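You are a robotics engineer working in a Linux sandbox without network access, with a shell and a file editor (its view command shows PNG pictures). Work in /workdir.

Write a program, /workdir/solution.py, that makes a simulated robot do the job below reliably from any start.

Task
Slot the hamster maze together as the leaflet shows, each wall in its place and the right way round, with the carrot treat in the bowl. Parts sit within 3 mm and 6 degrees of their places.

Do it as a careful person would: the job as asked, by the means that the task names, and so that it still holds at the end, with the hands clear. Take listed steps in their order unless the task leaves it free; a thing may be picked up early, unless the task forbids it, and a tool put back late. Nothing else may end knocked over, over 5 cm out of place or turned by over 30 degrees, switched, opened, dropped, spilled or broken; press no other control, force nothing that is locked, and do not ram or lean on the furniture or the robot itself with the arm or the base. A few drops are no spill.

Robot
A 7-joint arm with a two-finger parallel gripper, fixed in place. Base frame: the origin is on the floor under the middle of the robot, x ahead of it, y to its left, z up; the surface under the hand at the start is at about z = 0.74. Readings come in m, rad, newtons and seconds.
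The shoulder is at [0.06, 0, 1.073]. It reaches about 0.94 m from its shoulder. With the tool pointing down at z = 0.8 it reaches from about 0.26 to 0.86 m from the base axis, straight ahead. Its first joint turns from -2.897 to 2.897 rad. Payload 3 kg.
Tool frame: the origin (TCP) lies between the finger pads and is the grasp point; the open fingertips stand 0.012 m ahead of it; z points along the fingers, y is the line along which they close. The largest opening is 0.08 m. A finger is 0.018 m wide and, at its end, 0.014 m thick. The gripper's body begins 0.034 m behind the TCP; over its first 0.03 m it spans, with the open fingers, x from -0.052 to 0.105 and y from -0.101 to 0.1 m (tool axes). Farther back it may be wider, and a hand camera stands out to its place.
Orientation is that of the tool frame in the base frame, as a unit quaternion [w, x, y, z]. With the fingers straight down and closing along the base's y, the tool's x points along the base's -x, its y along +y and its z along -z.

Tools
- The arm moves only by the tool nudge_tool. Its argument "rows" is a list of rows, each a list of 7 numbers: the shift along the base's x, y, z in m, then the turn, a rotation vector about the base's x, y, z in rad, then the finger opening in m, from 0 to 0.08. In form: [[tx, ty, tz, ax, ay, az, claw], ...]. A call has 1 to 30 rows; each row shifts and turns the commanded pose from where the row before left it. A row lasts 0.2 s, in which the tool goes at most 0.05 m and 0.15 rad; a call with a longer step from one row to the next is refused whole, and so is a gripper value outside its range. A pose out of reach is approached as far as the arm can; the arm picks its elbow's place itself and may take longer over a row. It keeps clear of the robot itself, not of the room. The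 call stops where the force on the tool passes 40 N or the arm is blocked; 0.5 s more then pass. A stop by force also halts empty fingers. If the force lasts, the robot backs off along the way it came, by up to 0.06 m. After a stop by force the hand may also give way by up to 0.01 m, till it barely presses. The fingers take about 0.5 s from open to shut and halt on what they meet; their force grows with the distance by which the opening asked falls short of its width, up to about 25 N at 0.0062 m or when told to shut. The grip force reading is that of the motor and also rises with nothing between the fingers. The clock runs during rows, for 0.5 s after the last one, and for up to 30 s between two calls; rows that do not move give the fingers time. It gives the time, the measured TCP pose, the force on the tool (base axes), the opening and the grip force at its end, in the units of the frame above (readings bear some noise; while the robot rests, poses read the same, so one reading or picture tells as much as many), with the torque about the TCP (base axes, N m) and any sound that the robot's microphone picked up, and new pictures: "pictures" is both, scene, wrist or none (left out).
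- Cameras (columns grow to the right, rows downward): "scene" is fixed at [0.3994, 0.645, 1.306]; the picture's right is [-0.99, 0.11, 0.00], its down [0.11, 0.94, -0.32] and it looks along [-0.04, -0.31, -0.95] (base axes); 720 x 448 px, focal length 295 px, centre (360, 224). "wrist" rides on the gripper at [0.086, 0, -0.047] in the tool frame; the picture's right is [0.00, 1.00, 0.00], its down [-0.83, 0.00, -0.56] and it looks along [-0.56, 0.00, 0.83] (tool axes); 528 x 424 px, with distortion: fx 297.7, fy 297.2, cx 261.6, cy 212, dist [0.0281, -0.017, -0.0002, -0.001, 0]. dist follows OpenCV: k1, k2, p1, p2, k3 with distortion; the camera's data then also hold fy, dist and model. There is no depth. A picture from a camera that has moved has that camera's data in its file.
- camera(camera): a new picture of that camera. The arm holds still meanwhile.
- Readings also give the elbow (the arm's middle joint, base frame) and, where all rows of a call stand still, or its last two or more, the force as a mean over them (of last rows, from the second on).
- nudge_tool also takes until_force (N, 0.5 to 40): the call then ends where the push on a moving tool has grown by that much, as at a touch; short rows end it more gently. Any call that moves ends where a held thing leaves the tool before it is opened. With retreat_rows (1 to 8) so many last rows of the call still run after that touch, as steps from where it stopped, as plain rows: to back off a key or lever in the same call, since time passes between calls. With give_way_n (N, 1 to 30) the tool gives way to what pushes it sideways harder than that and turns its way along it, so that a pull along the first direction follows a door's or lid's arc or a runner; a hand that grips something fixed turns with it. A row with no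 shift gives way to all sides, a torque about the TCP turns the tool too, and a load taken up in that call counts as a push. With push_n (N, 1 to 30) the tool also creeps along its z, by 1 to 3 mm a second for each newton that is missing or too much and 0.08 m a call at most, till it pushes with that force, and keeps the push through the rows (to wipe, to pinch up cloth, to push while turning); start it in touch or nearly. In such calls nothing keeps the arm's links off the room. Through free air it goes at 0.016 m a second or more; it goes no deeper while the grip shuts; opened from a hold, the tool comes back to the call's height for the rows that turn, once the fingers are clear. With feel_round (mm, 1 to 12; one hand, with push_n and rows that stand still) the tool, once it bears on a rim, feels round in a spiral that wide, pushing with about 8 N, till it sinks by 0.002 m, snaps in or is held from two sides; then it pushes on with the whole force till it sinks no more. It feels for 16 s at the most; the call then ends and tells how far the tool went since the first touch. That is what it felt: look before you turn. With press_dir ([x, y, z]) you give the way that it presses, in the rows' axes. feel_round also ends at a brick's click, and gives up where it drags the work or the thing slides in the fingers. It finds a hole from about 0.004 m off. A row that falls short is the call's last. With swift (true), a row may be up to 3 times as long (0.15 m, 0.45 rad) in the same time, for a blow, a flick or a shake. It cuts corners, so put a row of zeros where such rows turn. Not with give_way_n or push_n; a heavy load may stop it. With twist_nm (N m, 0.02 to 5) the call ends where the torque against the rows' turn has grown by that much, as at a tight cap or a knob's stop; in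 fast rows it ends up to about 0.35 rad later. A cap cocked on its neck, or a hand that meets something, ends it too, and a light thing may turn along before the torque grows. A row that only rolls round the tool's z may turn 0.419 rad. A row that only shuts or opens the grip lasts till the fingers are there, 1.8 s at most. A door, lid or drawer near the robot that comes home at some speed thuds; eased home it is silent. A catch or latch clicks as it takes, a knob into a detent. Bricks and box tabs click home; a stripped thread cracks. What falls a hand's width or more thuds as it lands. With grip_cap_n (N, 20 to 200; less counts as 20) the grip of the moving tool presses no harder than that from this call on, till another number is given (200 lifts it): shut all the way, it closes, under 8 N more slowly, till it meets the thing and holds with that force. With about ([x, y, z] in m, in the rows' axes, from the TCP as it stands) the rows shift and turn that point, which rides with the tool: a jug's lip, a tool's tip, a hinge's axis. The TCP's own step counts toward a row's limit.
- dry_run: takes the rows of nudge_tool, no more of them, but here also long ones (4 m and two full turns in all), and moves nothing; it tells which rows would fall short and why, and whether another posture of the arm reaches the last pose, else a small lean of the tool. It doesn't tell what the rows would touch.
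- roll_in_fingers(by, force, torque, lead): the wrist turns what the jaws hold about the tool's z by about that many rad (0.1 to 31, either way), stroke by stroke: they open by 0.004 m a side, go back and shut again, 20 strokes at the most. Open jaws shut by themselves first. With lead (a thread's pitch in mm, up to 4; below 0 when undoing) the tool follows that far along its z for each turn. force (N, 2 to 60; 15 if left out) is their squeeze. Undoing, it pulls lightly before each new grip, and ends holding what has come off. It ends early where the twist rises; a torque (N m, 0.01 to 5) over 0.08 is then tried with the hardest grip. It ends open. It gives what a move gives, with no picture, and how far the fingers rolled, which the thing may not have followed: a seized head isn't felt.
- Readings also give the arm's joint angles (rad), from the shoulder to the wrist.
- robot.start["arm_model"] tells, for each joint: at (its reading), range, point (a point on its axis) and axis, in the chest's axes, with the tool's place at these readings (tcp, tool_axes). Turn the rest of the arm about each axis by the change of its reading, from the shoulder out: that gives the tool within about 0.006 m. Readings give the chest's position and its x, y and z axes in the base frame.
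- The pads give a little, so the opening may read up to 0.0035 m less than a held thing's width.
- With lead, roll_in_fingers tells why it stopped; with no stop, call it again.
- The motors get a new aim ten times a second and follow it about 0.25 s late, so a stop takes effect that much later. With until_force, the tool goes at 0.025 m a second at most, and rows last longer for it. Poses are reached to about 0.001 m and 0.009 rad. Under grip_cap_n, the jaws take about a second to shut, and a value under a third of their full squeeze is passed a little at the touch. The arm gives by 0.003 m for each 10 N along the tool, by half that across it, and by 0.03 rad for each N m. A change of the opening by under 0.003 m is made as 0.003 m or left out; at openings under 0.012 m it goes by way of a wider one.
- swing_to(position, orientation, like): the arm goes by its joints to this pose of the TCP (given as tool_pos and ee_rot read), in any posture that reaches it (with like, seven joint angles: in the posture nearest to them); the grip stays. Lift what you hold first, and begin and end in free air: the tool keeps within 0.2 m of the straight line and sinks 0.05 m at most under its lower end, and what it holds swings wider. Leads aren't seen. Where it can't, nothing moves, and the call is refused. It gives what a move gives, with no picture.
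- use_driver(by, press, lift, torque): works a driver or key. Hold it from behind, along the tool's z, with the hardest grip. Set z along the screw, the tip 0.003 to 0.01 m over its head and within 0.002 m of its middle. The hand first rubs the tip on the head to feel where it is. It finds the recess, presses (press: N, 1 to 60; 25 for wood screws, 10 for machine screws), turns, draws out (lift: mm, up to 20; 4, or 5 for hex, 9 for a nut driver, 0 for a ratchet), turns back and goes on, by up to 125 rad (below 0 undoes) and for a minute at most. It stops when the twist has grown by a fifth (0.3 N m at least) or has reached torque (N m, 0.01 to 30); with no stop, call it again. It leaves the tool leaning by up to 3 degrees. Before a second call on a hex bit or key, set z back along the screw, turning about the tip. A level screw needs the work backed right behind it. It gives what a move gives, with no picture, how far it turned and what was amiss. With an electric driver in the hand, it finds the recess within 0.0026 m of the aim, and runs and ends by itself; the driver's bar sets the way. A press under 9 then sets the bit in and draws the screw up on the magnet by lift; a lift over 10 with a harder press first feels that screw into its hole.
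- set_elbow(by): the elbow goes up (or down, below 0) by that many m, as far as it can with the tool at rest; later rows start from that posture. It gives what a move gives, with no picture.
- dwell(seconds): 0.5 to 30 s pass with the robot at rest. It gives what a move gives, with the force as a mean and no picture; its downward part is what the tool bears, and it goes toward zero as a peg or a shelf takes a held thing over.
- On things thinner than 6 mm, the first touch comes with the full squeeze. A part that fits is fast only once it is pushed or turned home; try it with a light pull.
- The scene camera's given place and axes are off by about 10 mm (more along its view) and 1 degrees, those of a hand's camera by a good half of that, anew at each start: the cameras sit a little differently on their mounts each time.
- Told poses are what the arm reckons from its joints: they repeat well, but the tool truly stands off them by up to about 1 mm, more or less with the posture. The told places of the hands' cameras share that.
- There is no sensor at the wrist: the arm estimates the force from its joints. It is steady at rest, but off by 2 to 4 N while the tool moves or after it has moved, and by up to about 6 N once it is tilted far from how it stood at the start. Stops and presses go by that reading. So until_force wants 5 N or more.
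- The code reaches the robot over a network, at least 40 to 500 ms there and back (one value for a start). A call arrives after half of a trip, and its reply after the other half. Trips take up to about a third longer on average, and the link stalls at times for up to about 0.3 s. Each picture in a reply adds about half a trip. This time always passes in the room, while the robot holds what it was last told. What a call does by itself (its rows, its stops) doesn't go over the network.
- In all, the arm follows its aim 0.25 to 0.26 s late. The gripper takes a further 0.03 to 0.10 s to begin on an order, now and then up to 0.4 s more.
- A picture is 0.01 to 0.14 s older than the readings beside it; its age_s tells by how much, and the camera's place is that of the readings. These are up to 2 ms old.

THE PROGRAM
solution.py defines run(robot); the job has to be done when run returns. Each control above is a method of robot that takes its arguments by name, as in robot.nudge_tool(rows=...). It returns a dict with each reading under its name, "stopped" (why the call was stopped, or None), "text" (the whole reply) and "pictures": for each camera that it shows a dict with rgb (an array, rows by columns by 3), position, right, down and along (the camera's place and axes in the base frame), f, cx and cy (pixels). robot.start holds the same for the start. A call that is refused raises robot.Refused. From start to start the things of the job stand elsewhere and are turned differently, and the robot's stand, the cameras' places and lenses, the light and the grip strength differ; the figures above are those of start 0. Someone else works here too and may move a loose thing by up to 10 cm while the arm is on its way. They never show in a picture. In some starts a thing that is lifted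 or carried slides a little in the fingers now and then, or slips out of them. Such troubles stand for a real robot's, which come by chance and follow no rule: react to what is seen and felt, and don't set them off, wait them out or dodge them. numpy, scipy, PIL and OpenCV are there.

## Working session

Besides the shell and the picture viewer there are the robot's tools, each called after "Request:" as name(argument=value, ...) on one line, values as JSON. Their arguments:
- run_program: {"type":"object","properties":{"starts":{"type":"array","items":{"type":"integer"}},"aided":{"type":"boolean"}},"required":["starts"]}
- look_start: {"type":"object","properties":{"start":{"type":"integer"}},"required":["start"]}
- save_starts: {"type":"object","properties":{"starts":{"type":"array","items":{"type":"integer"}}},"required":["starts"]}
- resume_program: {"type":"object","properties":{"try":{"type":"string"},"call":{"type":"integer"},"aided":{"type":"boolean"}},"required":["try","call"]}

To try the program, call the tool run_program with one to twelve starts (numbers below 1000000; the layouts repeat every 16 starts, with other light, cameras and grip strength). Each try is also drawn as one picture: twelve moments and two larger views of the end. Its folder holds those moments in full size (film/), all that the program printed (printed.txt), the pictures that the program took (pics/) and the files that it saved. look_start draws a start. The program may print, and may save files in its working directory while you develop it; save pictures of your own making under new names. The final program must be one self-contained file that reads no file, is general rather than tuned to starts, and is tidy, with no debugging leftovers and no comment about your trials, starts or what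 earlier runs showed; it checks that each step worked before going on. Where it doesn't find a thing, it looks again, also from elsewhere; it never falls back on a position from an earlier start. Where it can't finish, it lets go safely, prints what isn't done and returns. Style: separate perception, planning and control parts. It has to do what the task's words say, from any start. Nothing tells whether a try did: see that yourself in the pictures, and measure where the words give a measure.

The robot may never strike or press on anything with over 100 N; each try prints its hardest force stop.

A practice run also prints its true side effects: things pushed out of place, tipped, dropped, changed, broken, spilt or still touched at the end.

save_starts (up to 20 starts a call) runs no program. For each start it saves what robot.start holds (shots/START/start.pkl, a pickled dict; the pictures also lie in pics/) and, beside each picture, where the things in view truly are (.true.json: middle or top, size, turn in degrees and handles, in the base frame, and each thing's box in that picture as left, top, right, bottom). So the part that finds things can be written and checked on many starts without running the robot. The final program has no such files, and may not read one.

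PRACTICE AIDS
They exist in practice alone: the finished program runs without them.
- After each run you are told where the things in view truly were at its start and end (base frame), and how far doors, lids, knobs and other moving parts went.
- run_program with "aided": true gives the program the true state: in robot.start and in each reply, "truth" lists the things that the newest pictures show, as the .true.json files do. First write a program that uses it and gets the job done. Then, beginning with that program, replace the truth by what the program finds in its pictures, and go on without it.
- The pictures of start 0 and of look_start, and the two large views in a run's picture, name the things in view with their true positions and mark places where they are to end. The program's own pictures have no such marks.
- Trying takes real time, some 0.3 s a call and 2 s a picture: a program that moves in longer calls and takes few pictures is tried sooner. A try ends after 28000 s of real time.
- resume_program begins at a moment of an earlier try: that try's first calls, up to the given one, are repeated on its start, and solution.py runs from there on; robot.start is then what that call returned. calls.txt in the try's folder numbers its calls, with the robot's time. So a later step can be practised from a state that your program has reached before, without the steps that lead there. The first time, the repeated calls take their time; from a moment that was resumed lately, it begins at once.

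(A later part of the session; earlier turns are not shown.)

```bash
cd /workdir && cat src/40_parts.py
```

```text
def hues(rgb):
    """The logarithms of red to green and of blue to green."""
    logs = np.log(np.maximum(rgb, 0) + 4)
    return np.stack([logs[..., 0] - logs[..., 1], logs[..., 2] - logs[..., 1]], axis=-1)


def colour_mask(part, rgb):
    """The pixels that have the colour of a bowl, a carrot or a post's head."""
    red, blue = np.moveaxis(hues(cv2.GaussianBlur(rgb, (0, 0), 1.1)), -1, 0)
    if isinstance(part, Bowl):
        return ndimage.binary_fill_holes((blue - red > 0.33) & (blue > 0.06))
    if isinstance(part, Carrot):
        return (red > 0.6) & (blue < -0.65)
    return (red > 0.9) & (blue > -0.7) if part.colour == "red" else (red < -0.35) & (blue < -0.25)


def spots(part, view):
    """Middles of the coloured patches that may be a bowl, a carrot or a post's head, the likeliest first."""
    height, area = (BOWL_HEIGHT, 0.001) if isinstance(part, Bowl) else (part.width, 0.0003)
    mask = colour_mask(part, view.picture.rgb)
    if not len(rows):
        return []
    ground = view.picture.on_level(view.eye, np.c_[columns, rows], BOARD_Z + height / 2)
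    mask[rows, columns] = ~hidden([Box(box.frame, box.half + 0.003) for box in view.blockers], view.eye, ground)
    labels, count = ndimage.label(ndimage.binary_opening(mask, iterations=2))
    found = []
    for label in range(1, count + 1):
        hull = cv2.convexHull(np.argwhere(labels == label)[:, ::-1].astype(np.int32))
        pixels = np.argwhere(cv2.fillConvexPoly(np.zeros(mask.shape, np.uint8), hull, 1))[:, ::-1]
        point = view.picture.on_level(view.eye, pixels.mean(axis=0), BOARD_Z + height / 2)[0]
        point = view.picture.on_level(view.eye, pixels.mean(axis=0), ground_level(point) + height / 2)[0]
        depth = apply(inverse(view.eye), point)[2]
        misfit = abs(np.log(len(pixels) * depth ** 2 / view.picture.focal.prod() / area))
        if misfit < 1.3 and abs(point[0]) < 0.6 and -0.26 < point[1] < 0.25:
            found.append((misfit, point))
    return [point for _, point in sorted(found, key=lambda item: item[0])]


@dataclass
class Cue:
    """Edges to look for in an image of a view. `outline` gives them for a camera place in the part's frame."""
    view: View
    image: np.ndarray
    outline: Callable
    contrast: float


def fit_pose(cues, starts, spread, pivot, reaches=(5, 3, 2)):
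    """Fits a part's pose to its edges. From each start it may shift and turn about the pivot by about `spread`.

    Returns the best pose and the share of its edges that were found.
    """
    def frame_of(p):
        return start @ pose(p[:3] + pivot, p[3:6]) @ pose(np.negative(pivot))

    def misses(p):
        back = inverse(frame_of(p))
        return np.concatenate([e.misses(back @ cue.view.eye) for e, cue in zip(edges, cues)])

    results = []
    for start in starts:
        fit = np.zeros(6)
        for reach in reaches:
            frame = frame_of(fit)
            edges = [cue.view.edges(cue.image, frame, cue.outline(apply(inverse(frame), cue.view.eye[:3, 3])),
                                    reach, cue.contrast) for cue in cues]
            fit = robust_fit(misses, fit, np.maximum(spread, 1e-7), max(0.25 * reach, 0.5))
        good = np.sum(np.exp(-0.5 * (misses(fit) / 0.7) ** 2))
        results.append((frame_of(fit), good / max(sum(e.sought for e in edges), 20)))
    return max(results, key=lambda result: result[1])


def round_sides(eye, low, high, count):
    """The two lines that bound a round piece, from a (radius, z) to a higher one, as seen from a point."""
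    (r0, z0), (r1, z1) = low, high
    facing = unit(eye * (1, 1, 0))
    cos = np.clip((r0 + (r1 - r0) * (eye[2] - z0) / (z1 - z0)) / np.linalg.norm(eye[:2]), -0.9, 0.9)
    outs = [cos * facing + way * np.sqrt(1 - cos ** 2) * np.cross(EZ, facing) for way in (-1, 1)]
    return Outline.join([Outline.line(r0 * out + z0 * EZ, r1 * out + z1 * EZ, -out, count) for out in outs])


def round_end(eye, radius, z, inward, count):
    """The arc that bounds the end of a round piece as seen from a point; the piece lies `inward` along z of it."""
    ring = Outline.circle((0, 0, z), radius, 3 * count, -1)
    return ring.only(ring.toward @ unit(eye * (1, 1, 0)) * np.sign((eye[2] - z) * inward) < -0.5)


def bowl_cues(view):
    def rim(eye):
        if eye[2] < BOWL_HEIGHT:
            return round_end(eye, BOWL_RADIUS, BOWL_HEIGHT, -1, 14)
        top = (0, 0, BOWL_HEIGHT)
        return Outline.join([Outline.circle(top, BOWL_BORE, 40), Outline.circle(top, BOWL_RADIUS, 40, -1)])

    def body(eye):
        return Outline.join([round_end(eye, BOWL_FOOT, 0.0008, 1, 16),
                             round_sides(eye, (BOWL_FOOT, 0.002), (BOWL_FOOT, 0.010), 6),
                             round_sides(eye, (BOWL_RADIUS, 0.018), (BOWL_RADIUS, 0.026), 4)])

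    return [Cue(view, view.picture.rgb @ np.float32([-0.4, 0, 1]), rim, 2.0), Cue(view, view.picture.rgb, body, 4.0)]


def carrot_cues(view):
    def outline(eye):
        half, parts = CARROT_SIDE / 2, []
        for along, a, b in ((EX, EY, EZ), (EY, EZ, EX), (EZ, EX, EY)):
            for one, other in ((a, b), (a, -b), (-a, b), (-a, -b)):
                if (eye @ one > half) != (eye @ other > half):
                    middle = (one + other) * half
                    parts.append(Outline.line(middle - 0.8 * half * along, middle + 0.8 * half * along, -one - other, 7))
        return Outline.join(parts)

    red, green, _ = cv2.split(view.picture.rgb)
    return [Cue(view, np.clip((red - green) / (red + green + 15), 0.05, 0.4), outline, 0.025)]


def post_cues(view):
    def body(eye):
        neck, shoulder = POST_HEAD_SPAN
        return Outline.join([round_sides(eye, (POST_RADIUS, 0.016), (POST_RADIUS, 0.085), 14),
                             round_end(eye, POST_HEAD_RADIUS, neck, 1, 10),
                             round_sides(eye, (POST_HEAD_RADIUS, neck + 0.001), (POST_HEAD_RADIUS, shoulder - 0.001), 3),
                             round_sides(eye, (0.0060, shoulder + 0.003), (0.0027, POST_HEIGHT - 0.001), 5),
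                             round_end(eye, 0.002, POST_HEIGHT, -1, 6)])

    def tip(eye):
        return Outline.join([round_end(eye, POST_RADIUS, 0.0013, 1, 12),
                             round_sides(eye, (POST_RADIUS, 0.003), (POST_RADIUS, 0.016), 5)])

    return [Cue(view, view.picture.rgb, body, 4.0), Cue(view, view.picture.rgb @ np.float32([1, 0, -1.5]), tip, 2.0)]


def wall_profile(shape):
    """The straight edges of a wall without its doorways, in the wall's middle plane."""
    half, height, (low, high) = shape.half, shape.height, shape.slot_span
    joints = np.r_[-half, shape.slots, half]
    parts = [Outline.line((side * half, 0, 0.003), (side * half, 0, height - 0.003), -side * EX, 10) for side in (-1, 1)]
    parts += [Outline.line((slot + side * 0.0023, 0, low + 0.005), (slot + side * 0.0023, 0, high - 0.005), side * EX, 4)
              for slot in shape.slots for side in (-1, 1)]
    for left, right in zip(joints[:-1], joints[1:]):
        count = round((right - left) / 0.012)
        parts.append(Outline.line((left + 0.004, 0, height), (right - 0.004, 0, height), -EZ, count))
    return Outline.join(parts)


def wall_cues(view, shape, profile=None):
    profile = profile or wall_profile(shape)

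    def outline(eye):
        cut_hidden = np.sign(np.sum((eye - profile.points) * profile.toward, axis=1))
        return Outline(profile.points + np.outer(cut_hidden * np.sign(eye[1]) * THICKNESS / 2, EY),
                       profile.along, profile.toward)

    return [Cue(view, view.picture.rgb, outline, 5.0)]


def cues_of(part, views):
    if isinstance(part, Wall):
        return [cue for view in views for cue in wall_cues(view, part.shape)]
    return [cue for view in views for cue in {Bowl: bowl_cues, Carrot: carrot_cues, Post: post_cues}[type(part)](view)]


def locate_bowl(bowl, views, middle):
    """The bowl near a point. It may stand askew, as over the board's edge, or lie on its side."""
    def best(leans, shifts):
        starts = [pose(middle + shift, lean) @ pose(-bowl.middle) for lean in leans for shift in shifts]
        return fit_pose(cues, starts, (0.005, 0.005, 0.004, 0.2, 0.2, 0), bowl.middle)

    cues, ways = cues_of(bowl, views), np.array([0 * EX, EX, -EX, EY, -EY])
    frame, share = best(25 * DEG * ways, 0.004 * ways)
    if share < 0.55:
        round_about = [90 * DEG * pose(rotvec=turn * DEG * EZ)[:3, 0] for turn in range(0, 360, 20)]
        frame, share = max((frame, share), best(round_about + [np.pi * EX], 0.004 * ways), key=lambda result: result[1])
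    level = ground_level(frame[:3, 3])
    if tilt(frame) < 8 * DEG and abs(frame[2, 3] - level) < 0.004:
        rim = apply(frame, (0, 0, BOWL_HEIGHT))
        return fit_pose(cues, [pose((*rim[:2], level))], (0.003, 0.003, 0.0002, 0, 0, 0), bowl.middle, (3, 2))
    return frame, share


def locate_carrot(carrot, views, middle):
    """The carrot near a point: flat on the ground, unless it fits much better askew."""
    cues, turns = cues_of(carrot, views), np.outer((0, 22, 45, 67), EZ) * DEG
    free = fit_pose(cues, [pose(middle, turn) for turn in turns], (0.004, 0.004, 0.004, 0.2, 0.2, 0.4), carrot.middle)
    middle = np.r_[free[0][:2, 3], ground_level(free[0][:3, 3]) + CARROT_SIDE / 2]
    flat = fit_pose(cues, [pose(middle, turn) for turn in turns], (0.004, 0.004, 0.0005, 0, 0, 0.4), carrot.middle)
    return flat if flat[1] > 0.75 * free[1] else free


def locate_post(post, views, head):
    """A post that lies with its head near a point."""
    cues, pivot = cues_of(post, views), POST_HEAD_Z * EZ
    starts = [pose(head, turn * DEG * EZ) @ pose(rotvec=88 * DEG * EY) @ pose(-pivot) for turn in range(0, 360, 8)]
    return fit_pose(cues, starts, (0.004, 0.004, 0.004, 0.1, 0.1, 0), pivot, (8, 4, 2))


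def confirm(part, views, frame):
    """A part at a pose where it was left. A bowl or a post may also have stuck a little above it."""
    if isinstance(part, Wall):
        return fit_pose(cues_of(part, views), [frame], (0.001, 0.0005, 0.0003, 0.02, 0.002, 0.002), np.zeros(3), (2, 2))
    starts = [shifted(frame, rise * EZ) for rise in (0, 0.006, 0.012)]
    return fit_pose(cues_of(part, views), starts, (0.002, 0.002, 0.004, 0.03, 0.03, 0), np.zeros(3))


def carrot_in_bowl(carrot, view, bowl):
    """Whether enough orange shows in the mouth of the bowl."""
    mouth = np.vstack([Outline.circle(BOWL_HEIGHT * EZ, radius, count).points
                       for radius, count in ((0.003, 6), (0.007, 14), (0.011, 22))])
    pixels = view.picture.project(view.eye, apply(bowl, mouth))
    return sample(colour_mask(carrot, view.picture.rgb).astype(np.float32), pixels[None]).mean() > 0.1


def face_points(frame, eye, xs, zs):
    """Points on the face of a wall that is turned to the camera."""
    side = np.sign(apply(inverse(frame), eye[:3, 3])[1]) * (THICKNESS / 2 + 1e-4)
    return apply(frame, np.stack(np.meshgrid(xs, side, zs), axis=-1).reshape(-1, 3))


def wall_colour(view, shape, frame):
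    xs = np.add.outer(shape.bays, (-0.015, -0.005, 0.005, 0.015)).ravel()
    points = face_points(frame, view.eye, xs, shape.height - np.array([0.008, 0.013]))
    return hues(np.median(view.colours(points), axis=0))


def right_way_round(wall, view, frame):
    """The wall's pose, or that pose turned end for end, whichever puts its doorways where they show."""
    shape, marks = wall.shape, []
    for bay in shape.bays:
        z = shape.door_height - np.array([0.005, 0.008, 0.011])
        door, card = (np.log(np.maximum(view.colours(face_points(frame, view.eye, bay + np.array(xs), z)), 0) + 4)
                      for xs in ((-0.006, 0.0, 0.006), (-0.024, 0.024)))
        change = np.median(door, axis=0) - np.median(card, axis=0)
        marks.append(np.linalg.norm(change - 0.7 * change.mean()))
    turned_round = np.dot(marks, wall.doors[::-1]) > np.dot(marks, wall.doors) + 0.15
    return frame @ pose(rotvec=np.pi * EZ) if turned_round else frame


def place_in_slot(views, shape, slot):
    """Finds how far along its slot a racked wall stands, by its ends and slits."""
    profile = wall_profile(shape)
    profile = profile.only((profile.along[:, 2] > 0.5) & (profile.points[:, 2] > RAIL_Z - BOARD_Z))
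    starts = [slot @ pose(shift * MM * EX) for shift in range(-36, 37, 6)]
    found, share = fit_pose([cue for view in views for cue in wall_cues(view, shape, profile)], starts,
                            (0.005, 0.0003, 0, 0.01, 0, 0), np.zeros(3), (4, 2))
    return slot @ pose((inverse(slot) @ found)[0, 3] * EX), share


def clamped(part, frame):
    """A part's pose in the tool frame as the closing jaws leave it: in their middle, with its y across them."""
    up = unit(frame[:3, 2] * (1, 0, 1))
    across = EY * (np.sign(frame[1, 1]) if isinstance(part, Wall) else 1)
    result = pose(frame[:3, 3] * (1, 0, 1))
    result[:3, :3] = np.array([np.cross(across, up), across, up]).T
    return result


class Held:
    """A part in the fingers. `in_hand` is its pose in the tool frame."""

    def __init__(self, part, tool):
        self.part = part
        self.in_hand = self.gripped = clamped(part, inverse(tool) @ part.frame)
        self.pivot = inverse(self.gripped)[:3, 3]

    def slid(self, along, up, turn):
        return self.gripped @ pose(self.pivot + (along, 0, up), turn * EY) @ pose(-self.pivot)

    def measure(self, view):
        """Brings `in_hand` up to date. Returns False if the part has moved too far to be followed."""
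        return True


class HeldRound(Held):
    """Follows a bowl or a post in the fingers by its edges."""

    def measure(self, view):
        def fit(starts, spread):
            return fit_pose(cues, [view.tool @ start for start in starts], spread, self.pivot)

        cues = cues_of(self.part, [view])
        turns = np.arange(-9, 10, 3) if isinstance(self.part, Post) else (-8, 0, 8)
        frame, share = fit([self.gripped], (0.0007, 0.0003, 0.0007, 0.01, 0.01, 0))
        if share < 0.75:
            moved = fit([self.in_hand] + [self.slid(0, up * MM, turn * DEG) for up in range(-15, 4, 3) for turn in turns],
                        (0.0015, 0.0003, 0.0015, 0.01, 0.03, 0))
            if moved[1] > share + 0.1:
                frame, share = moved
        if share > 0.3:
            self.in_hand = inverse(view.tool) @ frame
        self.share = share
        return True


class HeldWall(Held):
    """Follows a wall in the fingers by the pattern of its corrugated top edge, which the camera sees from close by."""

    def __init__(self, part, view):
        super().__init__(part, view.tool)
        shape = part.shape
        self.camera = inverse(view.tool) @ view.eye
        xs = np.arange(-shape.half + 0.003, shape.half - 0.003, 0.0004)
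        self.strip = np.stack(np.meshgrid(xs, np.array([-1.1, 0, 1.1]) * MM, shape.height), axis=-1)[:, :, 0]
        pixels = view.picture.project(self.camera, apply(self.gripped, self.strip))
        keep = view.picture.contains(pixels[1], 6) & (np.abs(xs - self.pivot[0]) > 0.014)
        if shape is LONG:
            keep &= np.min(np.abs(xs[:, None] - shape.slots), axis=1) > 0.006
        self.strip = self.strip[:, keep]
        self.slide = np.zeros(3)
        self.pattern = self.read(view.picture, self.slide[None])[0][0]

    def read(self, picture, slides):
        """The top edge's pattern for each slide (along, up, turn), and where it lies in the picture."""
        x, y, z = np.moveaxis(self.strip - self.pivot, -1, 0)
        along, up, turn = slides.T[..., None, None]
        cos, sin = np.cos(turn), np.sin(turn)
        points = np.stack(np.broadcast_arrays(along + cos * x + sin * z, y, up - sin * x + cos * z), axis=-1)
        pixels = picture.project(self.camera, apply(self.gripped, points + self.pivot))
        grey = np.log(cv2.GaussianBlur(picture.rgb.sum(axis=2), (0, 0), 1.0) + 20)
        values = sample(grey, pixels.reshape(len(slides), -1, 2)).reshape(pixels.shape[:-1])
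        return values - ndimage.gaussian_filter1d(values, 12, axis=2), picture.contains(pixels)

    def likeness(self, picture, slides):
        values, inside = self.read(picture, slides)
        a, b = values * inside, self.pattern * inside
        match = np.sum(a * b, axis=(1, 2)) / np.sqrt(np.sum(a * a, axis=(1, 2)) * np.sum(b * b, axis=(1, 2)) + 1e-9)
        return match * np.minimum(inside.mean(axis=(1, 2)) + 0.25, 1)

    def sharpen(self, picture, slide):
        steps = np.stack(np.meshgrid(*[np.arange(-2, 3)] * 3), axis=-1).reshape(-1, 3) * (0.3 * MM, 0.3 * MM, 0.3 * DEG)
        for scale in (1, 1, 1, 0.5, 0.5, 0.25):
            likeness = self.likeness(picture, slide + scale * steps)
            slide = slide + scale * steps[np.argmax(likeness)]
        return slide, likeness.max()

    def measure(self, view):
        turns = np.outer((0, -2, 2, -4, 4), (0, 0, DEG))
        slide, likeness = self.sharpen(view.picture, self.slide)
        if likeness < 0.9:
            slide, likeness = max((self.sharpen(view.picture, turn) for turn in turns), key=lambda result: result[1])
        self.share = likeness
        if likeness < 0.75 or np.abs(slide[:2]).max() > 0.002:
            return False
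        self.slide, self.in_hand = slide, self.slid(*slide)
        return True


def follow(part, view):
    """Begins to follow a part that has just been gripped, as far as the camera can see it."""
    held = Held(part, view.tool)
    if isinstance(part, Wall):
        return HeldWall(part, view) if shows_top_edge(inverse(held.in_hand)) else held
    return held if isinstance(part, Carrot) else HeldRound(part, view.tool)


def shows_top_edge(hold):
    """Whether the camera has a good view of the top edge of a wall that is held like this."""
    return abs(hold[2, 0]) < 5 * DEG and hold[0, 3] * hold[0, 0] < 0.062
```

```bash
cd /workdir && cat src/50_plan.py src/60_arm.py
```

```text
# ----------------------------------------------------------------------------------------------
# Planning
# ----------------------------------------------------------------------------------------------

def tool_down(position, yaw=0.0, lean=0.0):
    """Fingers down, closing along x with the camera toward -y; then leant (camera lower) and turned about z."""
    down = np.array([[0, -1, 0, 0], [-1, 0, 0, 0], [0, 0, -1, 0], [0, 0, 0, 1.0]])
    return pose(position, yaw * EZ) @ pose(rotvec=lean * EX) @ down


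def camera_at(position, yaw=0.0, lean=0.0):
    return tool_down(position, yaw, lean) @ pose(-MOUNT[:3, 3])


def yaw_of(tool):
    return np.arctan2(-tool[1, 1], -tool[0, 1])


def viewpoint(target, distance, yaw=0.0, lean=0.0, swing=0.0):
    """The tool pose that shows the target from a distance, clear of the fingers; `swing` takes it round to one side."""
    tool = tool_down(target, yaw, lean) @ pose(-MOUNT[:3, 3] - distance * np.array([-0.45, 0, 0.89]))
    return turned(tool, swing * pose(rotvec=yaw * EZ)[:3, 1], target)


class Reach:
    """The arm's kinematics with the elbow straight up, for poses in the board frame."""

    MARGINS = np.array([0.1, 0.1, 0.1, 0.12, 0.2, 0.15, 0.15])
    LEAST_BEND, NEAREST, MIDDLE = 0.7, 0.26, 0.5

    def __init__(self, start):
        model = start["arm_model"]
        self.chest = pose(start["chest position"])
        self.points, self.axes, self.at = (np.array(model[key], float) for key in ("point", "axis", "at"))
        self.axes = unit(self.axes)
        self.tool = pose(model["tcp"], Rotation.from_matrix(np.array(model["tool_axes"]).T).as_rotvec())
        self.low, self.high = np.array(model["range"]).T + [self.MARGINS, -self.MARGINS]
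        self.low[3] = self.LEAST_BEND
        self.board = np.eye(4)

    def forward(self, joints):
        """The tool's pose in the chest's frame, and its Jacobian."""
        frame, points, axes = np.eye(4), [], []
        for point, axis, angle in zip(self.points, self.axes, joints - self.at):
            points.append(apply(frame, point))
            axes.append(frame[:3, :3] @ axis)
            step = pose(rotvec=angle * axis)
            step[:3, 3] = point - step[:3, :3] @ point
            frame = frame @ step
        frame = frame @ self.tool
        return frame, np.hstack([np.cross(axes, frame[:3, 3] - np.array(points)), axes]).T

    def bearing(self, target):
        position = (inverse(self.chest) @ self.board @ target)[:3, 3] - self.points[0]
        return np.arctan2(position[1], position[0])

    def roll(self, target):
        """About where the last joint stands for this pose."""
        closing = (self.board @ target)[:3, 1]
        middle = (self.low[6] + self.high[6]) / 2
        return (self.bearing(target) + np.arctan2(closing[0], closing[1]) - middle + np.pi) % (2 * np.pi) - np.pi + middle

    def joints(self, target):
        """Joint angles that reach the pose with room to spare, or None."""
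        goal = inverse(self.chest) @ self.board @ target
        if np.linalg.norm(goal[:2, 3]) < self.NEAREST:
            return None
        joints = np.clip([self.bearing(target), 0.4, 0, 1.8, 0, 0.9, self.roll(target)], self.low, self.high)
        for _ in range(25):
            frame, jacobian = self.forward(joints)
            error = np.concatenate(difference(goal, frame))
            if np.abs(error).max() < 5e-4:
                return joints
            jacobian[:, 2] = 0
            step = jacobian.T @ np.linalg.solve(jacobian @ jacobian.T + 1e-4 * np.eye(6), error)
            joints = np.clip(joints + step / max(1, np.abs(step).max() / 0.4), self.low, self.high)
        return None

    def easy(self, target):
        """The pose, moved toward the middle of the arm's range as far as needed to be easily reached, or None."""
        shoulder = apply(inverse(self.board) @ self.chest, self.points[0])
        outward = (target[:3, 3] - shoulder) * (1, 1, 0)
        way = unit(outward) * np.sign(self.MIDDLE - np.linalg.norm(outward))
        for distance in np.arange(0, 0.16, 0.015):
            joints = self.joints(shifted(target, distance * way))
            if joints is not None and joints[3] > 1.0:
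                return shifted(target, distance * way)
        return None

    def route(self, start, goal, step=np.inf):
        """Poses from start to goal, at most about `step` apart, that turn the wrist the way which its last joint allows."""
        turn = (self.bearing(goal) - self.roll(goal)) - (self.bearing(start) - self.roll(start))
        shift, rest = difference(goal, turned(start, turn * EZ, start[:3, 3]))
        rest = pose(rotvec=-turn * EZ)[:3, :3] @ rest
        here = start[:3, 3]
        count = 1 + int(max(abs(turn) / 2.0, (np.linalg.norm(shift) + 0.13 * abs(turn)) / step))
        return [shifted(turned(turned(start, k * rest, here), k * turn * EZ, here), k * shift)
                for k in np.arange(1, count + 1) / count]


def box_points(box, spacing):
    axes = [np.linspace(-half, half, max(int(np.ceil(2 * half / spacing)), 1) + 1) for half in box.half]
    points = np.stack(np.meshgrid(*axes), axis=-1).reshape(-1, 3)
    return apply(box.frame, points[np.any(np.abs(points) > box.half - 1e-9, axis=1)])


HAND_POINTS = np.vstack([box_points(Box.between(low, high), 0.008) for low, high in (
    ((-0.020, -0.101, -0.110), (0.020, 0.101, -0.034)),
    ((-0.052, -0.030, -0.110), (0.035, 0.030, -0.044)),
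    ((0.065, -0.022, -0.110), (0.125, 0.022, -0.058)),
    ((0.082, -0.008, -0.058), (0.090, 0.008, -0.046)),
    ((-0.050, -0.050, -0.200), (0.050, 0.050, -0.110)))])
LEAFLET_ROOM = Box.between((-0.25, 0.225, -0.1), (0.35, 0.5, 0.26))
SLIDE = 0.018


def room_for_hand(tool, opening, obstacles, rises=(0.0, 0.02, 0.04, 0.07)):
    """The least gap between the hand and the obstacles as it comes straight down to a pose; below 0 if too tight."""
    fingers = np.vstack([box_points(box, 0.004) for box in finger_boxes(tool, opening)])
    body = apply(tool, HAND_POINTS)
    room = np.inf
    for box in obstacles + [LEAFLET_ROOM]:
        if box.distance(tool[:3, 3]) < 0.25:
            for rise in rises:
                room = min(room, box.distance(body + rise * EZ).min() - 0.006,
                           box.distance(fingers + rise * EZ).min() - 0.0015)
                if room < 0:
                    return room
    return room


def travel_height(way, opening, load, obstacles):
    """How high the TCP has to be along a way for the hand and its load (boxes in the tool frame) to pass over everything."""
    cell, corner = 0.004, np.array([-0.9, -0.9])
    skyline = np.full((450, 450), TABLE_Z, np.float32)
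    for corners in sorted((box_points(box, np.inf) for box in obstacles), key=lambda corners: corners[:, 2].max()):
        cv2.fillConvexPoly(skyline, cv2.convexHull(np.int32((corners[:, :2] - corner) / cell)), float(corners[:, 2].max()))
    skyline = ndimage.maximum_filter(skyline, 9)
    points = np.vstack([HAND_POINTS] + [box_points(box, 0.015) for box in finger_boxes(np.eye(4), opening)]
                       + [box_points(box, 0.015) + SLIDE * EZ for box in load])
    height = 0.0
    for tool in way:
        x, y, z = apply(tool, points).T
        rows, columns = np.clip(np.int32(([y, x] - corner[:, None]) / cell), 0, len(skyline) - 1)
        height = max(height, np.max(skyline[rows, columns] - z) + tool[2, 3] + 0.015)
    return height


def holds(part):
    """Ways to hold a part, as (cost, the tool's pose in the part's frame)."""
    found = []
    if isinstance(part, Wall):
        for yaw, along, lean, depth in product((90, -90), (0, 10, -10, 30, -30, 40, -40, 50, -50, 60, -60),
                                               (0, 10, 20, 30), (20, 9)):
            hold = tool_down((along * MM, 0, part.shape.height - depth * MM), yaw * DEG, lean * DEG)
            if wall_box(part.shape, np.eye(4)).distance(apply(hold, HAND_POINTS)).min() > 0.008:
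                found.append((abs(along) / 30 + lean / 8 + (20 - depth) / 8, hold))
    elif isinstance(part, Post):
        found = [(0.0, tool_down((0, 0, POST_HEAD_SPAN[0] + 0.002), yaw * DEG)) for yaw in range(0, 360, 30)]
    else:
        bowl = isinstance(part, Bowl)
        fingertip = BOWL_HEIGHT - 0.0125 if bowl else CARROT_SIDE / 2 - 0.007
        yaws = ([(yaw, 0) for yaw in range(0, 360, 15)] if bowl else
                [(yaw + skew, abs(skew) / 15) for yaw in range(0, 360, 90) for skew in (0, 7, -7, 18, -18)])
        for lean in np.array([0, 15, -15, 23, -23, 32, -32, 45, -45]) * DEG:
            z = fingertip + 0.012 * np.cos(lean) + 0.009 * abs(np.sin(lean))
            for yaw, cost in yaws:
                hold = pose(rotvec=yaw * DEG * EZ) @ tool_down((0, -0.008 * np.sin(lean), z), 0, lean)
                found.append((cost + abs(lean) / (25 * DEG), hold))
    return found


def homes(part, floor):
    """The poses in which a part is at home."""
    if isinstance(part, Wall):
        turns = (0, 180) if part.symmetric else (0,)
    else:
        turns = range(0, 360, 90 if isinstance(part, Carrot) else 15)
    return [floor @ part.home @ pose(rotvec=turn * DEG * EZ) for turn in turns]


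def at_home(part, floor):
    shift, turn = min((difference(home, part.frame) for home in homes(part, floor)), key=lambda step: np.linalg.norm(step[1]))
    return (np.abs(shift[:2]).max() < 0.004 and abs(shift[2]) < 0.0025 and np.linalg.norm(turn) < 10 * DEG
            and not (isinstance(part, Wall) and abs(part.frame[2, 0]) > 1.0 * DEG))


def slot_of(wall):
    """The rack slot that a wall stands in, turned the wall's way, or None."""
    for slot, turn in product(RACKS[LONG] + RACKS[CROSS], (0, np.pi)):
        slot = slot @ pose(rotvec=turn * EZ)
        (along, across, up), (roll, pitch, yaw) = difference(inverse(slot) @ wall.frame, np.eye(4))
        if abs(along) < 0.06 and max(abs(across), abs(up)) < 0.003 and abs(roll) < 8 * DEG and max(abs(pitch), abs(yaw)) < DEG:
            return slot
    return None


def free_slots(wall, obstacles):
    """The poses in which a wall can be stood in its rack."""
    slots = [slot @ pose(rotvec=turn * EZ) for slot in RACKS[wall.shape] for turn in (0, np.pi)]
    return [slot for slot in slots
            if all(box.distance(box_points(wall_box(wall.shape, slot), 0.01)).min() > 0.008 for box in obstacles)]


def open_width(part):
    return part.width + (0.020 if isinstance(part, Wall) else 0.016)


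def strain(tool, opening, obstacles, reach):
    """What it costs to be tight for room or at arm's length; infinite where the hand can't get to."""
    room = room_for_hand(tool, opening, obstacles)
    postures = [reach.joints(shifted(tool, rise * EZ)) for rise in (0, 0.13)] if room >= 0 else [None]
    if any(joints is None for joints in postures):
        return np.inf
    return 0.5 * max(0.0, 1 - room / 0.005) + 10 * max(0.0, 0.95 - postures[0][3])


def plan_carry(part, candidates, goals, obstacles, reach):
    """The best hold with which the part can be taken and set at one of the goals: (hold, goal) or None."""
    def awkward(tool):
        return (0.25 * (reach.roll(tool) + 0.8) ** 2 + np.arccos(-np.clip(tool[2, 2], -1, 1)) / (60 * DEG)
                + 3 * abs(tool[2, 1]))

    best_cost, best = np.inf, None
    for cost, hold in sorted(((cost + awkward(part.frame @ hold), hold) for cost, hold in candidates),
                             key=lambda item: item[0]):
        if cost >= best_cost:
            break
        cost += strain(part.frame @ hold, open_width(part), obstacles, reach)
        for goal in sorted(goals, key=lambda goal: awkward(goal @ hold)):
            total = cost + 0.3 * awkward(goal @ hold)
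            if total >= best_cost:
                break
            total += strain(goal @ hold, part.width + 0.009, obstacles, reach)
            if total < best_cost:
                best_cost, best = total, (hold, goal)
    return best


# ----------------------------------------------------------------------------------------------
# Control
# ----------------------------------------------------------------------------------------------

class Arm:
    """Moves the tool. Poses and forces are in `frame`: the base frame at first, later the board's."""

    def __init__(self, robot):
        self.robot, self.reply = robot, robot.start
        self.frame = np.eye(4)
        self.commanded = tool_pose(self.reply)
        self.opening = min(self.reply["finger_gap"], 0.08)

    @property
    def tool(self):
        return inverse(self.frame) @ tool_pose(self.reply)

    @property
    def aim(self):
        return inverse(self.frame) @ self.commanded

    @property
    def force(self):
        return self.frame[:3, :3].T @ self.reply.get("mean force", self.reply["contact_force"])

    @property
    def gap(self):
        return self.reply["finger_gap"]

    @property
    def joints(self):
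        return np.array(self.reply["joint angles"])

    def move(self, *poses, pace=0.04, turn=0.14, rest=1, **options):
        """Goes straight through the poses at up to `pace` m a row. Returns why it was stopped, or None."""
        rows = []
        for target in poses:
            shift, rotvec = difference(self.frame @ target, self.commanded)
            count = max(1, int(np.ceil(max(np.linalg.norm(shift) / pace, np.linalg.norm(rotvec) / turn))))
            shares = np.r_[0.5, np.ones(count - 1), 0.5] / count if count > 1 else [1.0]
            rows += [[*(share * shift), *(share * rotvec), self.opening] for share in shares]
            self.commanded = self.frame @ target
        rows = np.array(rows + [[0] * 6 + [self.opening]] * rest, float)
        for part in np.array_split(rows, -(-len(rows) // 30)):
            self.reply = self.robot.nudge_tool(rows=part.tolist(), **options)
            stopped = self.reply["stopped"] or ("out of reach" if "out of reach" in self.reply["text"] else None)
            if stopped:
                self.commanded = tool_pose(self.reply)
                if "left the tool" in stopped:
                    raise Trouble("it slipped out of the fingers")
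                return stopped
        return None

    def lower(self, z, force=6.0, pace=0.005):
        """Goes straight down to a height, or until the tool meets something. Returns whether it met something."""
        return bool(self.move(at_height(self.aim, z), pace=pace, until_force=force))

    def rub(self, poses, force):
        """Goes through the poses while it presses down with a steady force."""
        self.move(*poses, push_n=force, press_dir=[0, 0, -1], rest=2)
        self.commanded = tool_pose(self.reply)

    def press(self, force):
        self.rub([self.aim] * 8, force)

    def grip(self, opening, **options):
        self.opening = opening
        self.move(rest=1, **options)

    def raise_elbow(self):
        """Brings the elbow back up if it has wandered to one side."""
        if abs(self.joints[2]) > 0.7:
            self.reply = self.robot.set_elbow(by=0.2)

    def look(self, camera="wrist"):
        return Picture(self.robot.camera(camera=camera)["pictures"][camera], self.gap)
```

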